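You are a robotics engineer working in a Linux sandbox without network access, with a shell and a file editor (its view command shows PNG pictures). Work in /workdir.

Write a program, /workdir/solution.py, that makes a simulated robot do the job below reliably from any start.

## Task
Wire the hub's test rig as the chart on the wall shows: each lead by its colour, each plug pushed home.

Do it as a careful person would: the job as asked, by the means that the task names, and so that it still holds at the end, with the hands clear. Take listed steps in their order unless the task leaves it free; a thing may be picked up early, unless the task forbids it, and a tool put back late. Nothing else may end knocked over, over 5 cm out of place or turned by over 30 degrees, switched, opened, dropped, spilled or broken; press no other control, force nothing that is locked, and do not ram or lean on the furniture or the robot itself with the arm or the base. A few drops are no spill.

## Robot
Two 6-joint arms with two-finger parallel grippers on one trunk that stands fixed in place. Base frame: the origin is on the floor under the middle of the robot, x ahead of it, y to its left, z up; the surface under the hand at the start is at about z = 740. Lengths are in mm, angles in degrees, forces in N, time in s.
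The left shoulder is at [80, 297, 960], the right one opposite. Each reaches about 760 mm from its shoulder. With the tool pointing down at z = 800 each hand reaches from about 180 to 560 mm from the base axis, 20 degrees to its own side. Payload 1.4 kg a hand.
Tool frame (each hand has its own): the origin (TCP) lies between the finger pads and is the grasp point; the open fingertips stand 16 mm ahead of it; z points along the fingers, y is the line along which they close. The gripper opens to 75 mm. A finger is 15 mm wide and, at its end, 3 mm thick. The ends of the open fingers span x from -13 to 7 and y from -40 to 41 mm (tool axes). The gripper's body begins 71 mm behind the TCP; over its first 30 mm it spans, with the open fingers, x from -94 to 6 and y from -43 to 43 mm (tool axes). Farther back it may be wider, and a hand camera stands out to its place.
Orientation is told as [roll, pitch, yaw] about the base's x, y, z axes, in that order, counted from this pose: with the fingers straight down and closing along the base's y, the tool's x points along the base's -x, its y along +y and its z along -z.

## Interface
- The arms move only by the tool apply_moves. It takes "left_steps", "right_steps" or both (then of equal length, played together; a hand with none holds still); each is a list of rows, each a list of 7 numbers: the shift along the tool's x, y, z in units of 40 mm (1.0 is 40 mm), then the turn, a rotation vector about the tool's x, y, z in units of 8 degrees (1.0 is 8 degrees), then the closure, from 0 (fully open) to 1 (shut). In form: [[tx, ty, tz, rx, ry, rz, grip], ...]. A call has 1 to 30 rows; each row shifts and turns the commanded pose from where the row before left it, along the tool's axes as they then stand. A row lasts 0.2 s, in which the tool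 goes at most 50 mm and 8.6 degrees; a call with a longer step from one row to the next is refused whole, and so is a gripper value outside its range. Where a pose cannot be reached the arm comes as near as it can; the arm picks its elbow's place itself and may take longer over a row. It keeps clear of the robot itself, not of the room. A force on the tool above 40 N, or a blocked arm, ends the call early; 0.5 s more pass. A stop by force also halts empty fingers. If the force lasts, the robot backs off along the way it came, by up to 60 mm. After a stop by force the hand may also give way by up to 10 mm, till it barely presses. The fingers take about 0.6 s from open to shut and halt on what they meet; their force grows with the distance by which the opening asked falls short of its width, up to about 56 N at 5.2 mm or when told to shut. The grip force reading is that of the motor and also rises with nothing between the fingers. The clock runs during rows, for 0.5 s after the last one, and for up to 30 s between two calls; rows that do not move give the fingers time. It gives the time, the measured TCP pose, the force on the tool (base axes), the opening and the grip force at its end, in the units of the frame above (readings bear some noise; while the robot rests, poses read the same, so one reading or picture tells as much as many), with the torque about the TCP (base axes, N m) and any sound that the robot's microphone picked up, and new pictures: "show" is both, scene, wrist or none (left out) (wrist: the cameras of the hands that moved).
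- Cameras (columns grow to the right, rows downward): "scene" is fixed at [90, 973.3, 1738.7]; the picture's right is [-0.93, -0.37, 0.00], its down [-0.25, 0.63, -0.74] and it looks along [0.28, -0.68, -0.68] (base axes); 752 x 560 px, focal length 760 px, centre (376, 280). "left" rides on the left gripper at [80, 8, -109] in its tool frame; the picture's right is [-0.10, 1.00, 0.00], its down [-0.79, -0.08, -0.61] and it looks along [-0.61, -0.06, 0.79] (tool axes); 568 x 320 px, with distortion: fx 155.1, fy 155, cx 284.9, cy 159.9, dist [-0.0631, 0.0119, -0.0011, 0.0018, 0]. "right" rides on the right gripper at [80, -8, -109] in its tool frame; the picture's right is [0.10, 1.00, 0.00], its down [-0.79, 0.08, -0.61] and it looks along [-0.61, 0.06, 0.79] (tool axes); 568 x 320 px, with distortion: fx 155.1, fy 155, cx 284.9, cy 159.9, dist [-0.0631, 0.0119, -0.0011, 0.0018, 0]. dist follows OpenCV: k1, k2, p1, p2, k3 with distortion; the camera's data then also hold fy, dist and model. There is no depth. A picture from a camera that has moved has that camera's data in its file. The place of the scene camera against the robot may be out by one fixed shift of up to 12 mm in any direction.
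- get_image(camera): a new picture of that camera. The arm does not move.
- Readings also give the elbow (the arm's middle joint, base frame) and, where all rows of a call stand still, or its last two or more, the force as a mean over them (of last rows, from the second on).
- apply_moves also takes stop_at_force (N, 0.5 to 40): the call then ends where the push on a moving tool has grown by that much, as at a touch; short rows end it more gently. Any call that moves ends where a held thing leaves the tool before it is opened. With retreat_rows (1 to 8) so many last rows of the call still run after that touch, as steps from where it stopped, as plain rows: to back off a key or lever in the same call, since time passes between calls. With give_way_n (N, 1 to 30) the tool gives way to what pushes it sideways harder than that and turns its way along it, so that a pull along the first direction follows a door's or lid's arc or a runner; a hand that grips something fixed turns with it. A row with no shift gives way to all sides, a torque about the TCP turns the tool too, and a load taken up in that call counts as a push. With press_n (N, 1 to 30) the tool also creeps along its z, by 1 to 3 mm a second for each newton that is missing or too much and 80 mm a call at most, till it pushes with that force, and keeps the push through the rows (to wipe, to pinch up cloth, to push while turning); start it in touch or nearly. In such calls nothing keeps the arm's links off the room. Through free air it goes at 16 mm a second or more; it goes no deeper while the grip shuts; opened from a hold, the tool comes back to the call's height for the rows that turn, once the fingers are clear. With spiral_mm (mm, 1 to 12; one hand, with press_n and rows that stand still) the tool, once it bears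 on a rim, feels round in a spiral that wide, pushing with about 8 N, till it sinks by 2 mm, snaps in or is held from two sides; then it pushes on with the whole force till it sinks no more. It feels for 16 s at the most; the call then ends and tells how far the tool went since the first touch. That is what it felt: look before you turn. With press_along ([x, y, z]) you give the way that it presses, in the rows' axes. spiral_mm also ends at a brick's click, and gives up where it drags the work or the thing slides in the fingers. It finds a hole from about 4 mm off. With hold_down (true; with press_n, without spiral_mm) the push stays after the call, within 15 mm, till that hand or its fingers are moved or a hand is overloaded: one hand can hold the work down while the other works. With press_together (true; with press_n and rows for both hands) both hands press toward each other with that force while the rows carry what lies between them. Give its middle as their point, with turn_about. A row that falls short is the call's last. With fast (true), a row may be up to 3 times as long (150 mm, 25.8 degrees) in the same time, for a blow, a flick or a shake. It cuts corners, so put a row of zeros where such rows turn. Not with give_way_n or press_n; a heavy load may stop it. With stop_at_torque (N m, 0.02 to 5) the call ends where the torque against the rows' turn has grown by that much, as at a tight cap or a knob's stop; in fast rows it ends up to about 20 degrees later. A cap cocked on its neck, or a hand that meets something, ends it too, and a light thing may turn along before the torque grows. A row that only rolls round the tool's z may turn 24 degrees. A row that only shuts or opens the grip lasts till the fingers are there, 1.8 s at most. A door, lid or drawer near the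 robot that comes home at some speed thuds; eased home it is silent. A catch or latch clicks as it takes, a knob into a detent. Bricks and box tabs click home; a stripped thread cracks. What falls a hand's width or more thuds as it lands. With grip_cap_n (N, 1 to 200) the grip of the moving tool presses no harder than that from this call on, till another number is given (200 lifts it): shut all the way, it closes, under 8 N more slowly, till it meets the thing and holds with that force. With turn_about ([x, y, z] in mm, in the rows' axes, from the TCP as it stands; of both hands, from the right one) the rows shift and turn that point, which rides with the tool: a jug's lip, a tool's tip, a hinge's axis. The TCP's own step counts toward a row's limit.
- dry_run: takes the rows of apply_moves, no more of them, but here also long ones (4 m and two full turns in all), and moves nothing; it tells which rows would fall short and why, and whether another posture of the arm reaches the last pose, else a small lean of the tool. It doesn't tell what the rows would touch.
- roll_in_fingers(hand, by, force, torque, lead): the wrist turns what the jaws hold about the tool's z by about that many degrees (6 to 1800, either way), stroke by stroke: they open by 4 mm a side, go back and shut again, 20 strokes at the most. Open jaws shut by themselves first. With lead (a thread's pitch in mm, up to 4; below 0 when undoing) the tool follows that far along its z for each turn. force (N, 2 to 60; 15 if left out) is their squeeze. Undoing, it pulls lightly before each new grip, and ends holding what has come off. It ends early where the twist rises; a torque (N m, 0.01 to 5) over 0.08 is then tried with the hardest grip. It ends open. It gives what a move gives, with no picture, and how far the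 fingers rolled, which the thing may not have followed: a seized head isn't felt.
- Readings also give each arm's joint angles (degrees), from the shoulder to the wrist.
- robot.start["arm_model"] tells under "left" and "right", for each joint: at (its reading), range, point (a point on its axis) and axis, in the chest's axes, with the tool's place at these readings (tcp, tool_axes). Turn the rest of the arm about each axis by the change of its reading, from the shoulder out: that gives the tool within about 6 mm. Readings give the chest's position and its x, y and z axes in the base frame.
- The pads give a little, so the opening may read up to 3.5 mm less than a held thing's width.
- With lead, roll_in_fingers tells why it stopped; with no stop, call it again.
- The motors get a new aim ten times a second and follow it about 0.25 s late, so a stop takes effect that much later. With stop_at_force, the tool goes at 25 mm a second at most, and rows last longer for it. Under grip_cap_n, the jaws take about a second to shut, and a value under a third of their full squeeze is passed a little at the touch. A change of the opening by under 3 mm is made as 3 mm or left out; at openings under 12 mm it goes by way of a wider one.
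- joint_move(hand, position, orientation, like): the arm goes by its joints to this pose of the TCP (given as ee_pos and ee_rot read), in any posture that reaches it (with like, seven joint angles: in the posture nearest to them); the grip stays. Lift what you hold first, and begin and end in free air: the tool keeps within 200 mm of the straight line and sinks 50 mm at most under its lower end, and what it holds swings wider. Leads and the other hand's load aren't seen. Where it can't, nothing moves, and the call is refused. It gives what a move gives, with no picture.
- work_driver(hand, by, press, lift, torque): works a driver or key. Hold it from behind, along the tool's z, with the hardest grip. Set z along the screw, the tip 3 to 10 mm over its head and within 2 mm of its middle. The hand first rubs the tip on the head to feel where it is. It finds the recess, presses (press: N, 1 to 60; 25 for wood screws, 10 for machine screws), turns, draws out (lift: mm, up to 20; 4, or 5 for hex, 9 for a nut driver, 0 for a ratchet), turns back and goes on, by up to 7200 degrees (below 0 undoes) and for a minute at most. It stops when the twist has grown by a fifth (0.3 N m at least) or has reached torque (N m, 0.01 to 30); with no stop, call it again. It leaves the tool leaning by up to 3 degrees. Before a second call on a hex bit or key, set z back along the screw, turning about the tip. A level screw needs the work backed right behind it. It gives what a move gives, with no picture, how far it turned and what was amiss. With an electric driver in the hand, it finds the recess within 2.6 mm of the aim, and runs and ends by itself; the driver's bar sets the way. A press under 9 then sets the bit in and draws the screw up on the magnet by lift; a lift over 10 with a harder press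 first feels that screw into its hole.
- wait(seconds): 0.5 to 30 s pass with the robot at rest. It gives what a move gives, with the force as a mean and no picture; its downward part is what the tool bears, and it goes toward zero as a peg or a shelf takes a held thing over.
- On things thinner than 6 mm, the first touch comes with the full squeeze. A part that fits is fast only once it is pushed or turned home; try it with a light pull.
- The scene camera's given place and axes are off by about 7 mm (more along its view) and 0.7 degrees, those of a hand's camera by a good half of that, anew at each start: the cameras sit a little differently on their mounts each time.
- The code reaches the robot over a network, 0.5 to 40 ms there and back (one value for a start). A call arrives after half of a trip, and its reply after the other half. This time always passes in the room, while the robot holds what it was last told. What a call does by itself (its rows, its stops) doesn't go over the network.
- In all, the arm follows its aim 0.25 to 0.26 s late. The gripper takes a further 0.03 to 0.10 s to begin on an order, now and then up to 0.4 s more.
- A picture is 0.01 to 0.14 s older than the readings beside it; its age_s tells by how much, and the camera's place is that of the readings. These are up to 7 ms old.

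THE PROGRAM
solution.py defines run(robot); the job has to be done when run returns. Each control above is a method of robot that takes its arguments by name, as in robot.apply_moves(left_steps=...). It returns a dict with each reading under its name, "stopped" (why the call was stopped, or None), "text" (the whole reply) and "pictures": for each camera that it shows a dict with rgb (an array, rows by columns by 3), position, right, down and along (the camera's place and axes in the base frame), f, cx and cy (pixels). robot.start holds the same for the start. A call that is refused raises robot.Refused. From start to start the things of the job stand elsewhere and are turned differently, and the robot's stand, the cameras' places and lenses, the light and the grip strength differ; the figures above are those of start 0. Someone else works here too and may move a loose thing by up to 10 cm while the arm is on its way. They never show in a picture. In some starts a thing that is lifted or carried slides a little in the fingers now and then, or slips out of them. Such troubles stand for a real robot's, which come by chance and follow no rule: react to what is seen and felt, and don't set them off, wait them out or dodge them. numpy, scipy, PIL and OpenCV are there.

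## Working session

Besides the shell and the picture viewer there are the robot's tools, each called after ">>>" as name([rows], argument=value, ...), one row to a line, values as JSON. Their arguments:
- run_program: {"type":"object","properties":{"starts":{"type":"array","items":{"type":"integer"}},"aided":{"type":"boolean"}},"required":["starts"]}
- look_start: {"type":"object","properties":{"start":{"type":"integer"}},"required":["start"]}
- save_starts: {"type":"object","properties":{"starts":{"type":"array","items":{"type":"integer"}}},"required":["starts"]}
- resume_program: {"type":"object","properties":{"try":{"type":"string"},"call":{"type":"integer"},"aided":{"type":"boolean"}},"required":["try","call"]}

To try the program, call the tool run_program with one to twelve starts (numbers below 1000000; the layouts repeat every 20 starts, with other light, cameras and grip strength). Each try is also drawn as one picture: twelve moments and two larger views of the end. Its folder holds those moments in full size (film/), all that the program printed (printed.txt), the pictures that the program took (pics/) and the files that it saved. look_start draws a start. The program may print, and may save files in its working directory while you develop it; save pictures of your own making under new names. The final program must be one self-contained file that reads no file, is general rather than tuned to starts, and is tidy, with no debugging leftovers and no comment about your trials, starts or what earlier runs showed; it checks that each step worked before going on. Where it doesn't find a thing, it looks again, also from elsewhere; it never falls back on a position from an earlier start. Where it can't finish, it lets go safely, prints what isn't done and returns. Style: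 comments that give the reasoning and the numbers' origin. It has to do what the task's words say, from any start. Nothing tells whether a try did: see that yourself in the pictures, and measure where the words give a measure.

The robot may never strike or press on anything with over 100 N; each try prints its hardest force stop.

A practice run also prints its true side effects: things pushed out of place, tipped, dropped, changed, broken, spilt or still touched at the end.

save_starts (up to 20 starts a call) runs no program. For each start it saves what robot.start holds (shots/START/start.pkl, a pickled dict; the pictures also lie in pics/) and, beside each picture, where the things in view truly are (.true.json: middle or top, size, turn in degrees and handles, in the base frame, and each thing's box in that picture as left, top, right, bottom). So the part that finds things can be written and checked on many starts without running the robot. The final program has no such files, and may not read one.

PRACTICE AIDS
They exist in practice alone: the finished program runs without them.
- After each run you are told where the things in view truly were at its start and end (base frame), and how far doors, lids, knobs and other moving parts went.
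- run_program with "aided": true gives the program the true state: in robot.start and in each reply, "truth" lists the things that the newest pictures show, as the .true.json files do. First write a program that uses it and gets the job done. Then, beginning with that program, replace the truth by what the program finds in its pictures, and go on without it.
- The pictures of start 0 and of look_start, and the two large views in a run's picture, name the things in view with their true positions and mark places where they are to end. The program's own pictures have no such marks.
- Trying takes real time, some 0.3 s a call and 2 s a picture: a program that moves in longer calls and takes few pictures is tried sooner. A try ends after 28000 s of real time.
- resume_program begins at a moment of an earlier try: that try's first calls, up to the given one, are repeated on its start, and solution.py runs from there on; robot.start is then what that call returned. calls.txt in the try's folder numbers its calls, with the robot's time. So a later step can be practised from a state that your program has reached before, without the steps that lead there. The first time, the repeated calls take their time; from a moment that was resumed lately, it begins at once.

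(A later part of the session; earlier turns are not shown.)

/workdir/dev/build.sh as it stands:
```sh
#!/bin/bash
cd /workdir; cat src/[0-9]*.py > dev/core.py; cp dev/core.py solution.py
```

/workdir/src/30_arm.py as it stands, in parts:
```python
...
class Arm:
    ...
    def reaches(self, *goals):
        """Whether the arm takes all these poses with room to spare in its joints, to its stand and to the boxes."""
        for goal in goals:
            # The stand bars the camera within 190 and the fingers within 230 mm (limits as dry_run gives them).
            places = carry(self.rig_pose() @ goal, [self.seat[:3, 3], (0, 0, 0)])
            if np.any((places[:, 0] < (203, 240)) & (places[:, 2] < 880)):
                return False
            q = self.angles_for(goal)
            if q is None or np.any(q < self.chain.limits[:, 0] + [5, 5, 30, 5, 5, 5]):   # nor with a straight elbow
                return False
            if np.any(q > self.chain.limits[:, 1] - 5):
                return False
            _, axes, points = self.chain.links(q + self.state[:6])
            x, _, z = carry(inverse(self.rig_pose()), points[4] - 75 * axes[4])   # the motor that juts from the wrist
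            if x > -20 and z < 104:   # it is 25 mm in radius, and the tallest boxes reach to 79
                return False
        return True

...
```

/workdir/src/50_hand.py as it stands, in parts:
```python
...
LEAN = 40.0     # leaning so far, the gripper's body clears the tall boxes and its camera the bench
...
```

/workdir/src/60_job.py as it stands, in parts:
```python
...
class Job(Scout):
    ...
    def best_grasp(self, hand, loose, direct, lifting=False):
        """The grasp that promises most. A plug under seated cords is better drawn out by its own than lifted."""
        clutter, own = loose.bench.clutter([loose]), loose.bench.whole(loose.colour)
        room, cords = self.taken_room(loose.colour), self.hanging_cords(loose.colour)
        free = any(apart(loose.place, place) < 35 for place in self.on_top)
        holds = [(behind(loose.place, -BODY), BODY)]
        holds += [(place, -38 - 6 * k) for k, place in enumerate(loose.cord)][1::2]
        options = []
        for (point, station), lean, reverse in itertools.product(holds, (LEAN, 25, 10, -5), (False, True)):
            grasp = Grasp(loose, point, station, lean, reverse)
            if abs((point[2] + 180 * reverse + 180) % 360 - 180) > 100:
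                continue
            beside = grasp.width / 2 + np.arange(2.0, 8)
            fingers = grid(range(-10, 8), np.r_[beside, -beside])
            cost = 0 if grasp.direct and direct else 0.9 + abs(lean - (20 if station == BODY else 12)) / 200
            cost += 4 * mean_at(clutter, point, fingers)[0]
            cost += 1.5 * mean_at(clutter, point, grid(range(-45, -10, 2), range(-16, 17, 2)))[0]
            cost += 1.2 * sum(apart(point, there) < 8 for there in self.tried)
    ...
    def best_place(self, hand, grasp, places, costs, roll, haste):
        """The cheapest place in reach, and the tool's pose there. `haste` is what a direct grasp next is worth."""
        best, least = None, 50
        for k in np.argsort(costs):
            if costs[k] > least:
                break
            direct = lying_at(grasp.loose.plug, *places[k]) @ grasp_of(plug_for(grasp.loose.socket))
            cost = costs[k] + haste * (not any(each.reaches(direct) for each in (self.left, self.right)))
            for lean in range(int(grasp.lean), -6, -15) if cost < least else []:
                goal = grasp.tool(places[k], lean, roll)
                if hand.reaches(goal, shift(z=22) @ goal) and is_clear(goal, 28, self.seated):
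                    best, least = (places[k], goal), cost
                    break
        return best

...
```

>>> run_program(starts=[151], aided=true)

```text
start 151: the program ran to its end; ended at 4 s after 321 calls; force stops 0; side effects: none; picture: runs/039_start151/film.png
truly, at the start (base frame, mm): black test lead middle [293.0, 185.0, 744.0]; black round plug middle [360.0, 253.0, 745.0], turned 141.0 degrees; black round plug middle [367.0, 235.0, 746.0], turned 117.0 degrees; orange test lead middle [271.0, 156.0, 743.0]; orange network plug middle [357.0, 184.0, 746.0], turned -89.0 degrees; orange network plug middle [373.0, 156.0, 746.0], turned -84.0 degrees; grey test lead middle [297.0, 80.0, 742.0]; grey wide plug middle [404.0, 106.0, 744.0], turned -87.0 degrees; grey narrow plug middle [405.0, 66.0, 743.0], turned -87.0 degrees; white test lead middle [322.0, 9.0, 742.0]; white round plug middle [418.0, 9.0, 745.0], turned -102.0 degrees; white round plug middle [409.0, -30.0, 745.0], turned -102.0 degrees; green test lead middle [250.0, -135.0, 743.0]; green wide plug middle [344.0, -77.0, 744.0], turned -69.0 degrees; green narrow plug middle [357.0, -114.0, 743.0], turned -69.0 degrees; red test lead middle [261.0, -150.0, 744.0]
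truly, at the end (base frame, mm): black test lead middle [293.0, 185.0, 744.0]; black round plug middle [360.0, 253.0, 745.0], turned 141.0 degrees; black round plug middle [367.0, 235.0, 746.0], turned 117.0 degrees; orange test lead middle [271.0, 156.0, 743.0]; orange network plug middle [357.0, 184.0, 746.0], turned -89.0 degrees; orange network plug middle [373.0, 156.0, 746.0], turned -84.0 degrees; grey test lead middle [297.0, 80.0, 742.0]; grey wide plug middle [404.0, 106.0, 744.0], turned -87.0 degrees; grey narrow plug middle [405.0, 66.0, 743.0], turned -87.0 degrees; white test lead middle [322.0, 9.0, 742.0]; white round plug middle [418.0, 9.0, 745.0], turned -102.0 degrees; white round plug middle [409.0, -30.0, 745.0], turned -102.0 degrees; green test lead middle [250.0, -135.0, 743.0]; green wide plug middle [344.0, -77.0, 744.0], turned -69.0 degrees; green narrow plug middle [357.0, -114.0, 743.0], turned -69.0 degrees; red test lead middle [261.0, -150.0, 744.0]
'every row is in reach'
-60 -5 0 ##########
-60 -20 0 ##########
-60 -35 0 ##########
'right hand would fall short: row 1 (row 1: joint 4 at its end (1 is at the shoulder); short by 11.0 mm and 3.0 degrees; no clear posture reaches the last pose from here; it does with the tool turned by [10.0, 0.0, -11.0] degrees about the base axes)'
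-60 -50 0 ######+++,
-60 10 90 ...#######
-60 10 -90 ,,,,,,,,,,
-60 -20 45 ..........
-60 -20 -45 ##########
-200 -5 0 ##########
-200 -20 0 ##########
-200 -35 0 ##########
-200 -50 0 ##########
-200 10 90 ...#######
-200 10 -90 ,,,,++++++
-200 -20 45 ##########
-200 -20 -45 ##########
-330 -5 0 .#########
-330 -20 0 ##########
-330 -35 0 ##########
-330 -50 0 ##########
-330 10 90 ...#######
-330 10 -90 ...#######
-330 -20 45 ##########
-330 -20 -45 ##########
-430 -5 0 ##########
-430 -20 0 ##########
-430 -35 0 ##########
-430 -50 0 ##########
-430 10 90 ,,,,,,,,,,
-430 10 -90 ...#######
-430 -20 45 ##########
-430 -20 -45 ##########
```

```bash
cd /workdir; cat dev/res_base.py; python3 - <<'EOF'
def edit(p,*pairs):
    s=open(p).read()
    for a,b in pairs:
        assert s.count(a)==1,(p,a,s.count(a))
        s=s.replace(a,b)
    open(p,'w').write(s)
edit('src/30_arm.py',
('''            # The stand bars the camera within 190 and the fingers within 230 mm (limits as dry_run gives them).
''','''            # By dry_run, the stand bars the camera within 190 mm, and the fingers within 230 or, leaning back, 180.
'''),
('''(places[:, 0] < (203, 240))''','''(places[:, 0] < (203, 195 if goal[0, 2] < -0.2 else 240))'''))
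edit('src/60_job.py',
('''        for (point, station), lean, reverse in itertools.product(holds, (LEAN, 25, 10, -5), (False, True)):
''','''        leans = (LEAN, 25, 10, -5) + (() if lifting else (-20,))   # the nearer the robot's stand, the less lean fits
        for (point, station), lean, reverse in itertools.product(holds, leans, (False, True)):
'''),
('''            for lean in range(int(grasp.lean), -6, -15) if cost < least else []:
''','''            for lean in np.arange(grasp.lean, min(grasp.lean, -5) - 1, -15) if cost < least else []:
'''))
EOF
bash dev/build.sh
```

```text
import pickle
CHART={"red": ("hub 1", "tester C"), "green": ("hub 2", "tester A"),"purple": ("hub 4", "tester B"), "blue": ("hub 3", "tester D"),"orange": ("network LAN", "computer LAN"), "grey": ("computer USB", "hub HOST"),"white": ("supply 5 V", "hub 5 V"), "black": ("computer 12 V", "supply 12 V")}
def restore(robot, batch, start, call, seated, expected, active='right'):
    now = robot.start
    robot = record(robot)
    robot.start = pickle.load(open('/workdir/shots/%d/start.pkl' % start, 'rb'))
    J = Job(robot)
    f = open('/workdir/runs/%s_start%d/notes.pkl' % (batch, start), 'rb'); N = []
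    while not N or N[-1]['n'] < call: N.append(pickle.load(f))
    if 'time' not in now or 'left_ee_pos' not in now: now = robot.wait(seconds=0.5)
    for h in (J.left, J.right):
        k = [k for k in N if k['side'] == h.side][-1]
        h.state = k['state'].copy(); h.rig = k['rig'] @ inverse(nudge(k['state'][12:]))
        h.doubt = np.diag(np.r_[[0.3] * 6, [0.3] * 3, [0.1] * 3, [1] * 3, [0.1] * 3] ** 2)
        h.reading = now; h.last_look = h.bound_for = h.angles(); h.command = h.told(); h.opening = 10
    J.active = getattr(J, active)
    J.active.regain()
    J.chart = CHART; J.bights = {c: bight(s) for c, s in CHART.items()}
    J.seated = set(seated)
    J.expected = {c: [] for c in CHART}; J.expected.update({c: [np.array(p, float) for p in ps] for c, ps in expected.items()})
    return J
```

```bash
cd /workdir && ls && ls dev && ls src && cat dev/res_base.py && diff -r old/src038 src
```

```text
dev
old
pics
runs
shots
solution.py
src
start0
__pycache__
a.png
b.png
ba.pkl
ba.py
build.sh
chart.pkl
chart.py
chart2.py
chart3.py
chart4.py
chart5.py
chartM.pkl
cordg.py
core.py
data.py
dbg.py
disc.py
dist.py
drv.py
entry.pkl
entry.py
exp.py
far.py
final.py
final_solution.py
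fitf.py
fitp.py
fitw.py
free.py
full.py
gaps.py
geo.py
gm.py
halts.py
inh.py
insp.py
lastrun.sh
lever.py
lever2.py
lever3.py
lever4.py
maps.pkl
maps.py
meas.py
mock.py
mock2.py
mont.py
mos.py
multi.py
picl.py
picv.py
pitch.py
plugs.py
probe_tail.py
pulls.py
pushes.py
reach.py
reach2.py
reach3.py
rec.py
res_base.py
res_tail.py
res_twist.py
sc.py
sc0.png
sc12.png
sc16.png
sc4.png
sc8.png
seg.py
show.py
sid.py
sid2.py
smoke.py
stand.py
story.py
sv_tail.py
t.py
t1.py
t2.py
tex.png
tex2.pkl
tries.py
tw.py
when.py
wp.py
00_head.py
05_debug.py
10_geometry.py
20_rig.py
30_arm.py
40_plugs.py
45_bench.py
50_hand.py
60_job.py


import pickle
CHART={"red": ("hub 1", "tester C"), "green": ("hub 2", "tester A"),"purple": ("hub 4", "tester B"), "blue": ("hub 3", "tester D"),"orange": ("network LAN", "computer LAN"), "grey": ("computer USB", "hub HOST"),"white": ("supply 5 V", "hub 5 V"), "black": ("computer 12 V", "supply 12 V")}
def restore(robot, batch, start, call, seated, expected, active='right'):
    now = robot.start
    robot = record(robot)
    robot.start = pickle.load(open('/workdir/shots/%d/start.pkl' % start, 'rb'))
    J = Job(robot)
    f = open('/workdir/runs/%s_start%d/notes.pkl' % (batch, start), 'rb'); N = []
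    while not N or N[-1]['n'] < call: N.append(pickle.load(f))
    if 'time' not in now or 'left_ee_pos' not in now: now = robot.wait(seconds=0.5)
    for h in (J.left, J.right):
        k = [k for k in N if k['side'] == h.side][-1]
        h.state = k['state'].copy(); h.rig = k['rig'] @ inverse(nudge(k['state'][12:]))
        h.doubt = np.diag(np.r_[[0.3] * 6, [0.3] * 3, [0.1] * 3, [1] * 3, [0.1] * 3] ** 2)
        h.reading = now; h.last_look = h.bound_for = h.angles(); h.command = h.told(); h.opening = 10
    J.active = getattr(J, active)
    J.active.regain()
    J.chart = CHART; J.bights = {c: bight(s) for c, s in CHART.items()}
    J.seated = set(seated)
    J.expected = {c: [] for c in CHART}; J.expected.update({c: [np.array(p, float) for p in ps] for c, ps in expected.items()})
    return J
diff -r old/src038/30_arm.py src/30_arm.py
138c138
<             # The stand bars the camera within 190 and the fingers within 230 mm (limits as dry_run gives them).
---
>             # By dry_run, the stand bars the camera within 190 mm, and the fingers within 230 or, leaning back, 180.
140c140
<             if np.any((places[:, 0] < (203, 240)) & (places[:, 2] < 880)):
---
>             if np.any((places[:, 0] < (203, 195 if goal[0, 2] < -0.2 else 240)) & (places[:, 2] < 880)):
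diff -r old/src038/50_hand.py src/50_hand.py
16c16
<     tool = leaning([-16 * sin, 0, 16 * cos + 6.2 * sin - plug.body[2] / 2], lean)
---
>     tool = leaning([-16 * sin, 0, 16 * cos + max(6.2 * sin, -7.2 * sin) - plug.body[2] / 2], lean)
diff -r old/src038/60_job.py src/60_job.py
308c308,309
<         for (point, station), lean, reverse in itertools.product(holds, (LEAN, 25, 10, -5), (False, True)):
---
>         leans = (LEAN, 25, 10, -5) + (() if lifting else (-20,))   # the nearer the robot's stand, the less lean fits
>         for (point, station), lean, reverse in itertools.product(holds, leans, (False, True)):
425c426
<             for lean in range(int(grasp.lean), -6, -15) if cost < least else []:
---
>             for lean in np.arange(grasp.lean, min(grasp.lean, -5) - 1, -15) if cost < least else []:
```

```bash
cd /workdir && cat src/60_job.py
```

```text
# ------------------------------------------------------- looking for the plugs

def mouth_of(socket):
    return shift(y=-SOCKETS[socket][0])


def plug_for(socket):
    return PLUGS[SOCKETS[socket][1]]


def postures(socket):
    """The models of this socket's plug: lying flat and, unless it is round, on its side."""
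    kind = SOCKETS[socket][1]
    return [PLUGS[kind]] + ([ON_SIDE[kind]] if kind in ON_SIDE else [])


def watching(x, y, lean):
    """The tool's pose from which its camera sees this place on the bench sharply, and the rig's front beyond it."""
    sin, cos = np.sin(np.radians(lean)), np.cos(np.radians(lean))
    back, above = 80 * cos + 109 * sin, 109 * cos - 80 * sin     # the camera, from the tool
    ahead = (32 + above - BENCH) * np.tan(np.radians(lean + 2))  # 12 degrees inside the picture's edge
    return leaning([min(x - ahead + back, -55), y, 32], lean)


class Loose:
    """A plug on the bench, taken to be the one for this socket. `rest` is how much of the views speaks against it."""

    def __init__(self, colour, socket, place, views, bench):
        self.colour, self.socket, self.views, self.bench = colour, socket, views, bench
        fits = [(*fit_lying(views, plug, place), plug) for plug in postures(socket)]
        self.rest, self.place, self.plug = min(fits, key=lambda fit: fit[0] + 0.2 * (fit[2] is not plug_for(socket)))
        self.cord = trace(bench.whole(colour), self.place)
        self.mate, self.askew, self.raised, self.roll = None, False, 0.0, 0.0

    def examine(self):
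        """See whether a cord holds it askew or off the bench. Flat plugs read within 1.2 mm, 12 and 9 degrees."""
        place, raised, roll, pitch = fit_free(self.views, self.plug, self.place)
        log('free', place - self.place, raised, roll, pitch)   #DBG
        if raised > 1.6 or raised > -0.5 and (abs(roll) > 13 or abs(pitch) > 10):
            self.place, self.askew, self.raised, self.roll = place, True, max(raised, 0), roll


class Scout:
    """The two hands, which take turns, and what their cameras find."""

    def __init__(self, robot):
        self.robot, self.finder = robot, RigFinder()
        self.left, self.right = (Hand(robot, side, self.finder, np.eye(4)) for side in ("left", "right"))
        self.active = self.right
        self.chart = None
        self.seated = set()
        self.expected = {}   # for each lead: the places where its loose plugs should be
        self.phantoms = []   # where a plug seemed to lie, but none was felt

    def colour_for(self, socket):
        return next(colour for colour, sockets in self.chart.items() if socket in sockets)

    def empty_sockets(self, colour):
        return [name for name in self.chart[colour] if name not in self.seated]

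    def park(self, hand):
        side = 1 if hand is self.left else -1
        for height in (70, 32, 110):
            here = hand.tool(hand.bound_for)
            if here[2, 3] < 100:   # the elbow can't fold enough to rise straight from the bench's front edge
                hand.travel(leaning([-110, here[1, 3], height], 20))
            hand.move(inverse(hand.rig_pose()) @ leaning([300, side * 480, 1000], 10, side * 30))
            if hand.go():
                break

    def use(self, hand):
        if hand is not self.active:
            self.park(self.active)
            self.active = hand
        return hand

    def hands_for(self, y):
        """Both hands, that on whose side y lies first; near the middle the hand at work goes on."""
        y += self.active.rig_pose()[1, 3] + (25 if self.active is self.left else -25)
        return (self.left, self.right) if y > 0 else (self.right, self.left)

    def hand_for(self, socket, place):
        """The hand that reaches both socket and plug, or else the plug."""
        home = shift(3) @ mouth_of(socket) @ grasp_of(plug_for(socket))
        for hand in self.hands_for(home[1, 3]):
            if hand.reaches(home, leaning([max(place[0], -160), place[1], BENCH + 15], 25)):
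                return hand
        return self.hands_for(place[1])[0]

    def find_rig(self):
        """Look ahead, from well above all that may stand on the bench, until the rig's front is recognised."""
        for hand, side in ((self.left, 1), (self.right, -1)):
            for x, y, z in ((360, 60, 930), (400, 0, 960), (340, 180, 920)):
                self.use(hand).move(leaning([x, side * y, z], 45))
                hand.go()
                view = View(self.robot.get_image(camera=hand.side)["pictures"][hand.side])
                view.fixed, view.tool, view.gap = False, None, 0; note(hand, view, 'find')   #DBG
                if self.finder.discover(view):
                    self.left.rig = self.right.rig = shift(*(view.told - view.T)[:2, 3], BENCH_HEIGHT - BENCH)
                    log('RIG', hand.side, (x, y, z), view.landmarks, self.left.rig[:3, 3])   #DBG
                    return True
        return False

    def look_from(self, hand, goals, tag):
        """A picture from the first of these poses that the hand reaches, drawn to its own side if need be."""
        for pull in range(0, 300, 25):
            for goal in goals:
                goal = shift(y=pull if hand.side == "left" else -pull) @ goal
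                if hand.reaches(goal):
                    hand.travel(goal, ALOFT if self.seated else 32)
                    return [hand.look(tag)]
        return []

    def survey(self):
        """Let each hand learn its own errors, map the bench on the way and read the chart. Returns whether it could."""
        bench = Bench()
        for hand, row in ((self.left, (280, 120, -20)), (self.right, (370, 520, 670))):
            self.use(hand)
            high = self.look_from(hand, [leaning([-140, -row[1], 120], 25)], 'survey')
            high += self.look_from(hand, [leaning([-110, -row[1] + 40, 80], 35, -15)], 'survey')
            near = sum((self.look_from(hand, [leaning([-70, -s, 45], 22)], 'scan') for s in row), [])
            if not any(view.fixed for view in high + near):
                return False
            hand.grip(20)
            far = sum((self.look_from(hand, [leaning([-190, -s, 35], -8), leaning([-160, -s, 40], 10)], 'scan')
                       for s in row[::-1]), [])
            hand.find_fingers([high + near, far])
            log('fingers', hand.state, [v.fixed for v in high + near + far])   #DBG
            for view in near + far:
                view.tool = view.T @ inverse(hand.mount())
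            bench.add(near + far)
            for place in ((0, -325, 320), (-50, -280, 310), (20, -370, 330)):
                for view in [] if self.chart else self.look_from(hand, [leaning(place, 60)], 'chart'):
                    self.chart = read_chart(view)
                    log('CHART', self.chart, read_chart.best.min(1).max())   #DBG
        if not self.chart:
            return False
        for colour, sockets in self.chart.items():
            self.expected[colour] = [np.array([-100.0, mouth_of(name)[1, 3], 0]) for name in sockets]
            self.expected[colour] = self.spots(bench, colour) or self.expected[colour]
        return True

    def spots(self, bench, colour, lenient=False):
        """The most plug-like places of this colour, one for each empty socket at most. A free plug scores over 0.7."""
        sockets, rated = self.empty_sockets(colour), []
        # A plug on its side looks round.
        for score, place in spot_plugs(bench.whole(colour), {SOCKETS[name][1] for name in sockets} | {"round"}):
            score -= 0.15 * sum(apart(place, phantom) < 8 for phantom in self.phantoms)
            score -= max(0, min(apart(place, there) for there in self.expected[colour]) - 150) / 800
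            rated.append((score, place))
        rated.sort(key=lambda spot: -spot[0])
        log('spots', colour, [(s[0], s[1].round()) for s in rated[:4]])   #DBG
        least = 0.3 if lenient else 0.45 if colour == "grey" else 0.58
        return [place for score, place in rated if score > least][:len(sockets)]

    def follow_others(self, bench, colour):
        """Note where this map shows the other leads' plugs, as one lead's cord often drags another."""
        for other, places in self.expected.items():
            if other != colour and places and bench.shows(places):
                spots = self.spots(bench, other)
                self.expected[other] = spots if len(spots) == len(self.empty_sockets(other)) else places

    def hover(self, hand, x, y, sides=(40, -40), tag='hover'):
        self.use(hand).opening = 10
        sides = sorted(sides, key=lambda side: abs(y + side - hand.tool()[1, 3]))
        return sum((self.look_from(hand, [watching(x, y + side, lean) for lean in (25, 10, -5)], tag)
                    for side in sides), [])

    def search(self, bench, colour, x, y):
        """Look farther and farther round the point where a plug was expected."""
        row = sorted(range(20, -700, -135), key=lambda there: abs(there - y))
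        for points in ([(x - 70, y)], [(-40, y + 110), (-40, y - 110), (-160, y - 110), (-160, y + 110)],
                       [(x, y) for y in sorted(row[2:]) for x in (-60, -200)]):
            for x, y in points:
                bench.add(self.hover(self.hands_for(y)[0], x, np.clip(y, -700, 30), (0,), 'search'))
            spots = self.spots(bench, colour) or self.spots(bench, colour, lenient=len(points) > 1)
            if len(spots) == len(self.empty_sockets(colour)) or spots and len(points) > 1:
                break
        return spots

    def identify(self, colour, spots, views, bench):
        """Tell which socket each plug is for: by its kind if that shows, else so that the cord is not crossed."""
        spots, sockets = sorted(spots, key=lambda place: -place[1]), self.empty_sockets(colour)
        if len(spots) < len(sockets):
            sockets.sort(key=lambda name: abs(mouth_of(name)[1, 3] - spots[0][1]))
        orders = [sockets] if plug_for(sockets[0]) is plug_for(sockets[-1]) else [sockets, sockets[::-1]]
        ways = [[Loose(colour, *pair, views, bench) for pair in zip(order, spots)] for order in orders]
        return min(ways, key=lambda way: sum(loose.rest for loose in way) + 0.3 * (way is not ways[0]))

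    def sight(self, colour, urgency):
        """Find the lead's loose plugs, the most urgent one first, and look at that one closely."""
        places = self.expected[colour]
        aim = np.mean([behind(place, 12.5) for place in places if apart(place, places[0]) < 110], 0)
        socket = min(self.empty_sockets(colour), key=lambda name: abs(mouth_of(name)[1, 3] - aim[1]))
        for attempt in range(3):
            views = self.hover(self.hand_for(socket, aim), *aim[:2])
            bench = Bench().add(views)
            spots = self.spots(bench, colour) or self.spots(bench, colour, lenient=attempt > 0)
            if len(spots) < (1 if attempt else len(self.empty_sockets(colour))):
                spots = self.search(bench, colour, *aim[:2])
            if not spots:
                log('NOT FOUND', colour, truth(colour))   #DBG
                return []
            plugs = sorted(self.identify(colour, spots, views, bench), key=urgency, reverse=True)
            self.expected[colour] = [loose.place for loose in plugs]
            socket, off = plugs[0].socket, behind(plugs[0].place, 12.5) - aim
            if -20 < off[0] < 50 and abs(off[1]) < 55:
                break
            aim = aim + off
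        for loose, mate in itertools.permutations(plugs, 2):
            loose.mate = mate
        self.follow_others(bench, colour)
        log('SIGHT', socket, [(p.place, p.rest, len(p.cord)) for p in plugs], 'truth', truth(colour))   #DBG
        return plugs

    def strike_off(self, socket):
        """Note that a socket has lost its plug, which then lies somewhere before it."""
        self.seated.remove(socket)
        self.expected[self.colour_for(socket)].append(np.array([-60, mouth_of(socket)[1, 3], 0]))

    def inspect(self):
        """Look along the sockets for plugs that have come out again."""
        views, row = [], (-40, 60, 160, 270, 380, 490, 590, 690)
        for s in row if self.active is self.left else row[::-1]:
            hand = self.use(self.hands_for(-s)[0])
            hand.opening = 0
            views += self.look_from(hand, [leaning([-62, -s, 34], 22)], 'inspect')
        for socket in sorted(self.seated):
            close = [view for view in views if view.fixed and abs(view.T[1, 3] + SOCKETS[socket][0]) < 170]
            empty = [x for x in (self.finder.mouth_likeness(view, socket) for view in close) if x is not None]
            log('INSPECT', socket, np.array(empty), np.zeros(1))   #DBG
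            if empty and np.mean(sorted(empty)[-2:]) > 0.72:   # a mouth with a plug in it stays under 0.62
                self.strike_off(socket)


# -------------------------------------------------------------------- the job

PATIENCE = 6      # steps spent on one plug (a failed push counts twice) before its lead is begun another way
ROLL = 55         # how far the wrist can roll a plug that it holds low over the bench
AROUND = grid(range(-10, 8), range(-14, 15))   # what open fingers enclose, round their middle
TIME_LIMIT = 3600   # in seconds; the job takes about 1100 unless the cords tangle


class Grasp:
    """A way to take a loose plug: by its body, or by its cord at a station behind that."""

    def __init__(self, loose, point, station, lean, reverse):
        self.loose, self.station, self.lean, self.reverse = loose, station, lean, reverse
        self.place, self.point = loose.place, point   # where the plug lies, and where the fingers come down
        self.width, self.height = loose.plug.body[1:] if station == BODY else (4, loose.plug.body[2] / 2 + 3)
        self.direct = (station, lean, reverse) == (BODY, LEAN, False)   # only this one fits before a socket
        self.cost, self.held = 0.0, None

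    def tool(self, place, lean=None, roll=0):
        """The tool's pose with the plug at this place; another lean or a roll tilts the plug with the hand."""
        plug, lean = self.loose.plug, self.lean if lean is None else lean
        lift = shift(z=22 * np.sin(np.radians(abs(lean - self.lean))))
        point = lying_at(plug, *place) @ inverse(lying_at(plug, *self.place)) @ lying_at(plug, *self.point)
        return lift @ point @ nudge([0, 0, 0, roll, 0, 0]) @ grasp_of(plug, lean, 0, self.reverse)

    def askew(self):
        """The tool's pose that meets a raised or rolled plug squarely, the fingertips 2 mm under its middle."""
        loose, under = self.loose, self.height / 2 - 2
        # Rolled farther than this, the lower finger would meet the bench.
        most = np.degrees(np.arcsin(min((loose.raised + under) / (self.width / 2 + 7), 0.5)))
        middle = shift(z=loose.raised) @ lying_at(loose.plug, *self.point)
        middle = middle @ nudge([0, 0, 0, np.clip(loose.roll, -most, most), 0, 0])
        return middle @ shift(z=under) @ grasp_of(loose.plug, self.lean, 0, self.reverse)
< truncated lines 269-529 >
...tool(hand.bound_for), *way, step=35)
        hand.go()
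        log('WRING', len(way), (hand.command - hand.told())[:3, 3], hand.gap(), truth(loose.colour))   #DBG
        hand.move(*way[::-1], step=35)
        hand.go()
        return -side * ROLL

    def open_out(self, hand, grasp):
        """Carry a lead's first plug sideways to its socket: that opens its U and leaves the mate well before the rig.

        Rising on the way keeps the U from standing up. Near a seated cord the
        plug has to rise over that first, and it hangs the higher the nearer the rig.
        """
        loose, here = grasp.loose, hand.tool(hand.bound_for)
        place, end = place_of(here @ grasp.held), mouth_of(loose.socket)[1, 3]
        x, y = min(place[0], -56), place[1] + np.clip(end - place[1], -55, 55)
        if intrusion(self.taken_room(loose.colour), loose.plug, np.linspace(place, [x, y, place[2]], 6)).max() > -12:
            hand.move(shift(z=np.interp(place[0], (-160, -80), (18, 57))) @ here, step=30)
            hand.pause()
        way = [pose(euler(yaw=place[2] / 2), (x, y, 20)), shift(x, end, 22)]
        hand.move(*[T @ inverse(grasp.held) for T in way], step=30)

    def deliver(self, hand, grasp):
        """Carry the held plug to its socket and push it home, or else lay it down again."""
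        loose, mate, mouth = grasp.loose, grasp.loose.mate, mouth_of(grasp.loose.socket)
        y, end = loose.place[1], mouth[1, 3]
        log('TRY', loose.socket.replace(' ', '_'), SOCKETS[loose.socket][1], 0)   #DBG
        if mate:
            self.open_out(hand, grasp)
        if hand.bring(loose.plug, grasp.held, mouth):
            home = hand.plug_in(loose.plug, grasp.held, mouth)
            log('DONE' if home else 'FAILED', loose.socket, len(self.seated) + 1, hand.reading['time'] if home else hand.gap())   #DBG
            if home or not hand.withdraw():   # one that sticks half way is left to the inspection
                hand.let_go(loose.plug.body[1])
                self.seated.add(loose.socket)
                dragged = mate.place + [0, 0.1 * (end - y), 0] if mate else loose.place
                self.expected[loose.colour] = [dragged for _ in self.empty_sockets(loose.colour)]
                return
            loose.place = np.array([-80, end, 0])
        else: log('FAILED', 'caught', hand.gap())   #DBG
        self.failures[loose.socket] += 1
        if hand.gap() < 2:   # it has slipped out somewhere on the way
            self.expected[loose.colour][0] = np.array([-80, (y + end) / 2, 0])
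        else:
            self.set_aside(hand, grasp, *self.staging_costs(hand, loose), lifted=True)

    def make_room(self, colour):
        """Move the later leads' plugs out of where this lead's cord is going to hang. Returns whether any was there."""
        def depth(places):
            return intrusion(self.bights[colour], PLUGS["round"], places).max()

        if colour == "orange":   # there is no room beside that one, so what lies under it is lifted out afterwards
            return False
        moves = self.shifted.total()
        for other in list(LEADS)[:list(LEADS).index(colour):-1]:
            while self.expected[other] and self.shifted[colour, other] < 4:
                allowed = 3 + 5 * self.shifted[colour, other]   # a cord draws its plug back a little after each move
                if depth(self.expected[other]) < allowed:
                    break
                self.shifted[colour, other] += 1
                plugs = self.sight(other, lambda loose: depth(loose.place))
                plugs = [loose for loose in plugs if depth(loose.place) > allowed]
                if not plugs:
                    self.shifted[colour, other] += 1
                    break
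                plans = [(loose, *self.waiting_costs(loose, both=len(plugs) > 1)) for loose in plugs]
                loose, places, costs = min(plans, key=lambda plan: plan[2].min())
                log('ROOM', colour, depth(loose.place), places[costs.argmin()], costs.min(), loose.place)   #DBG
                taken = self.pick_up(loose, direct=False)
                if taken:
                    self.set_aside(*taken, places, costs, haste=0.3)
        return self.shifted.total() > moves

    def take_seated(self, socket, farther_back=0.0):
        """Take a plug where it sits in its socket. Returns the hand, and the plug's pose in it or None.

        One that hangs half out can't be held straight, so it is unplugged and laid on the bench.
        """
        plug, mouth = plug_for(socket), mouth_of(socket)
        hand = self.use(self.hand_for(socket, place_of(mouth)))
        grasp = shift(-farther_back) @ grasp_of(plug)
        pitch, yaw = fit_seated(hand.come_over(mouth @ grasp, plug.body[2] + 1), plug, mouth)
        self.drooped[socket] += pitch < 0
        if pitch < 0 and self.drooped[socket] % 2 == 0:   # it was just put in anew, so a cord across it may deceive
            pitch = yaw = 0.0
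        log('lever', socket, yaw); log('droop', pitch)   #DBG
        sits = levered(plug, mouth, 0, np.clip(yaw, -12, 12))   # turned farther, the hand would meet the box
        aside = carry(levered(plug, mouth, pitch, 0.8 * yaw), [BODY, 0, 0]) - carry(sits, [BODY, 0, 0])
        aside *= [0, 1, 1] * np.array(pitch < 0)
        spacing = min(abs(s - SOCKETS[socket][0]) for name, (s, _) in SOCKETS.items() if name != socket)
        opening = min(spacing, 36) - 5 - abs(aside[1])   # the fingers half way to the next socket
        view = hand.take(shift(*aside) @ sits @ grasp, opening, plug.body[2] + 1 - aside[2], 3.2)
        if not (view and hand.holds(plug)):
            return hand, None
        if pitch == 0:
            return hand, held_at(view, sits)
        log('HANGS', socket)   #DBG
        if hand.withdraw():
            self.strike_off(socket)
            grasp = self.holding(socket, np.array([-80, mouth[1, 3], 0]), inverse(grasp))
            self.set_aside(hand, grasp, *self.staging_costs(hand, grasp.loose), lifted=True)
        return hand, None

    def holding(self, socket, place, held):
        """The grasp on a plug that was not picked up from the bench, as if it had lain at this place."""
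        loose = Loose(self.colour_for(socket), socket, place, [], Bench())
        grasp = Grasp(loose, behind(place, -BODY), BODY, LEAN, False)
        grasp.held = held
        return grasp

    def pull_through(self, colour):
        """Free a lead whose second plug is lost or caught: unplug the first and lift it till all hangs clear.

        The second is then let down behind the bights, on top of all, and the first goes back in.
        """
        (socket,), (other,) = self.seated.intersection(self.chart[colour]), self.empty_sockets(colour)
        hand, held = self.take_seated(socket)
        y = mouth_of(socket)[1, 3]
        log('PULL', socket, held is not None, hand.gap())   #DBG
        if held is None or not hand.withdraw():
            hand.let_go(plug_for(socket).body[1])
            return
        self.seated.remove(socket)
        back = max(-155, 375 - hand.rig[0, 3])   # it lands up to 100 mm behind the hand, and has to be within reach
        there = np.clip(y + 100 * np.sign(mouth_of(other)[1, 3] - y), -680, -40)
        hand.move(leaning([-70, y, 60], LEAN), leaning([-120, y, 150], LEAN), step=25)
        hand.hoist(leaning([back, there, 0], LEAN), cord_length(self.chart[colour]) + 10)
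        hand.move(leaning([back - 15, y, 130], LEAN), step=25)
        self.deliver(hand, self.holding(socket, np.array([back - 35, there, 0]), held))

    def is_buried(self, loose):
        """Whether a plug lies under a seated cord's bight."""
        return (intrusion(self.taken_room(loose.colour), loose.plug, loose.place)[0] > 8
                and not any(apart(loose.place, place) < 45 for place in self.on_top))

    def lift_out(self, plugs):
        """Take a loose lead by the middle of its cord, lift it clear of what lies over it and lay it in the open."""
        hand, colour = self.active, plugs[0].colour
        for _ in range(2):
            self.follow_cords(hand, plugs)
            grasps = [self.best_grasp(hand, loose, direct=False, lifting=True) for loose in plugs]
            grasp = min(filter(None, grasps), key=lambda grasp: grasp.cost, default=None)
            if grasp and grasp.cost < 1.2:
                break
        log('LIFT', grasp and (grasp.station, grasp.lean, grasp.reverse, grasp.cost, grasp.point), [len(p.cord) for p in plugs])   #DBG
        if not grasp or not self.close_on(hand, grasp):
            return False
        found = self.best_place(hand, grasp, *self.landing_costs(grasp, plugs), roll=0, haste=0.2)
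        place, goal = found or (grasp.place, grasp.tool(grasp.place))
        self.expected[colour] = [moved(loose.place, grasp.place, place)[0] for loose in plugs]
        log('LAND', self.expected[colour], goal[:3, 3])   #DBG
        # The plugs hang nearly under the hand, which draws back as it comes down, so that they point at the rig.
        over = shift(min(place[0] - 20, -90) - goal[0, 3]) @ goal
        hand.hoist(over, cord_length(self.chart[colour]) + 30 + grasp.station)
        hand.lay_down(goal)
        self.on_top += self.expected[colour]
        return True

    def wire(self, colour):
        """Plug a lead in. Each step puts a plug into its socket, or at least where it can be taken better.

        A cord keeps its U shape, so a plug drags its mate along. The one that
        has farthest to go outwards goes first: that opens the U, where moving
        inwards would wind it into a loop.
        """
        def urgency(loose):
            side = 1 if loose.socket == self.chart[colour][0] else -1
            outwards = side * (mouth_of(loose.socket)[1, 3] - loose.place[1])
            outwards += 60 * (loose.socket == "supply 12 V")   # its mate then swings away from the widest bight
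            stubborn = self.on_side[loose.socket] // 2   # such a one can be wrung once its mate is in
            return (outwards if effort < PATIENCE else -outwards) - 999 * stubborn

        effort, lifts = 0, 0
        most_lifts = 3 if plug_for(self.chart[colour][0]).round else 1   # each may leave a flat plug on its side
        self.on_top, self.staged = [], []
        for _ in range(16):   # two steps do as a rule; a lead that needs more than these waits for the next round
            empty = self.empty_sockets(colour)
            if not empty or self.active.reading["time"] > TIME_LIMIT:
                return
            self.firm.clear()
            if len(empty) == 1 and colour in FORCE: FORCE.remove(colour); effort = 99   #DBG
            if effort >= PATIENCE and len(empty) == 1:
                self.pull_through(colour)
                effort = 0
                continue
            self.make_room(colour)
            plugs = self.sight(colour, urgency)
            if self.make_room(colour):   # for what that look has shown
                continue
            if not plugs and len(empty) == 2:
                return
            if len(empty) == 2 and (lifts < most_lifts and any(map(self.is_buried, plugs)) or effort > 3 + 4 * lifts):
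                lifts += 1
                if self.lift_out(plugs):
                    continue
            effort += 1 if plugs else PATIENCE
            taken = plugs and self.pick_up(plugs[0], direct=True)
            if taken:
                hand, grasp = taken
                if grasp.direct and hand.reaches(shift(3) @ mouth_of(plugs[0].socket) @ grasp_of(plugs[0].plug)):
                    self.deliver(hand, grasp)
                    effort = 0 if plugs[0].socket in self.seated else effort + 1
                else:
                    self.set_aside(hand, grasp, *self.staging_costs(hand, plugs[0]))

    def press_again(self, socket):
        """Push a seated plug once more: work beside it may have drawn it out a little, which hardly shows."""
        plug, mouth = plug_for(socket), mouth_of(socket)
        self.left.heard = self.right.heard = ""
        hand, held = self.take_seated(socket, 3)   # so the fingers clear the box even if it is far from home
        if held is not None:
            start = hand.tool()[0, 3]
            hand.push_home(plug, held, mouth, PUSHES[:1])   # straight, as rocking can lever a seated plug out
            log('AGAIN', socket, "snap" in hand.heard, hand.tool()[0, 3] - start)   #DBG
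            if abs(hand.tool()[0, 3] - start) < 1.5:   # one that is home gives by 0.3 mm; any other gets another turn
                self.firm.add(socket)
        else: log('AGAIN', socket, 'MISSED', hand.gap())   #DBG
        hand.let_go(plug.body[1])
        hand.go()
        if "pop" in hand.heard.split("snap")[-1]:   # some plug's catch has let go
            self.firm.clear()

    def work(self):
        """Wire, inspect and press again, round after round, until all plugs are in and have stayed firm."""
        if not (self.find_rig() and self.survey()):
            print("Not done: no lead is wired, as the rig or its chart could not be made out.")
            return
        self.bights = {colour: bight(sockets) for colour, sockets in self.chart.items()}
        for _ in range(8):
            for colour in LEADS:
                if ONLY and colour not in ONLY: continue   #DBG
                self.wire(colour)
            if ONLY: return self.inspect()   #DBG
            self.inspect()
            if len(self.seated) == len(SOCKETS):
                if self.firm == self.seated:
                    return
                for socket in SOCKETS if self.active is self.left else reversed(SOCKETS):
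                    if socket not in self.firm:
                        self.press_again(socket)
            if self.active.reading["time"] > TIME_LIMIT:
                return

    def finish(self):
        """Open the fingers, take the hand away from the rig and tell what is left undone."""
        self.active.grip(max(self.active.opening, self.active.gap() + 10))
        self.park(self.active)
        for colour, sockets in (self.chart or {}).items():
            for socket in sockets:
                if socket not in self.seated:
                    print("Not done: the %s lead is not in %s." % (colour, socket))
                elif socket not in self.firm:
                    print("Not checked: the %s lead is in %s, but may not be right home." % (colour, socket))


TIME_LIMIT = 2600   #DBG
ONLY = []   #DBG
FORCE = []   #DBG
def run(robot):
    robot = record(robot)   #DBG
    job = Job(robot)
    try:
        job.work()
    except robot.Refused as refusal:
        print("Not done: the robot refused a move, so the work ends here: %s" % refusal)
    except Exception:   #DBG
        import traceback; log(traceback.format_exc()); print(traceback.format_exc()[-300:])   #DBG
    finally:
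        log('END', len(job.seated), job.active.reading['time'])   #DBG
        job.finish()
```

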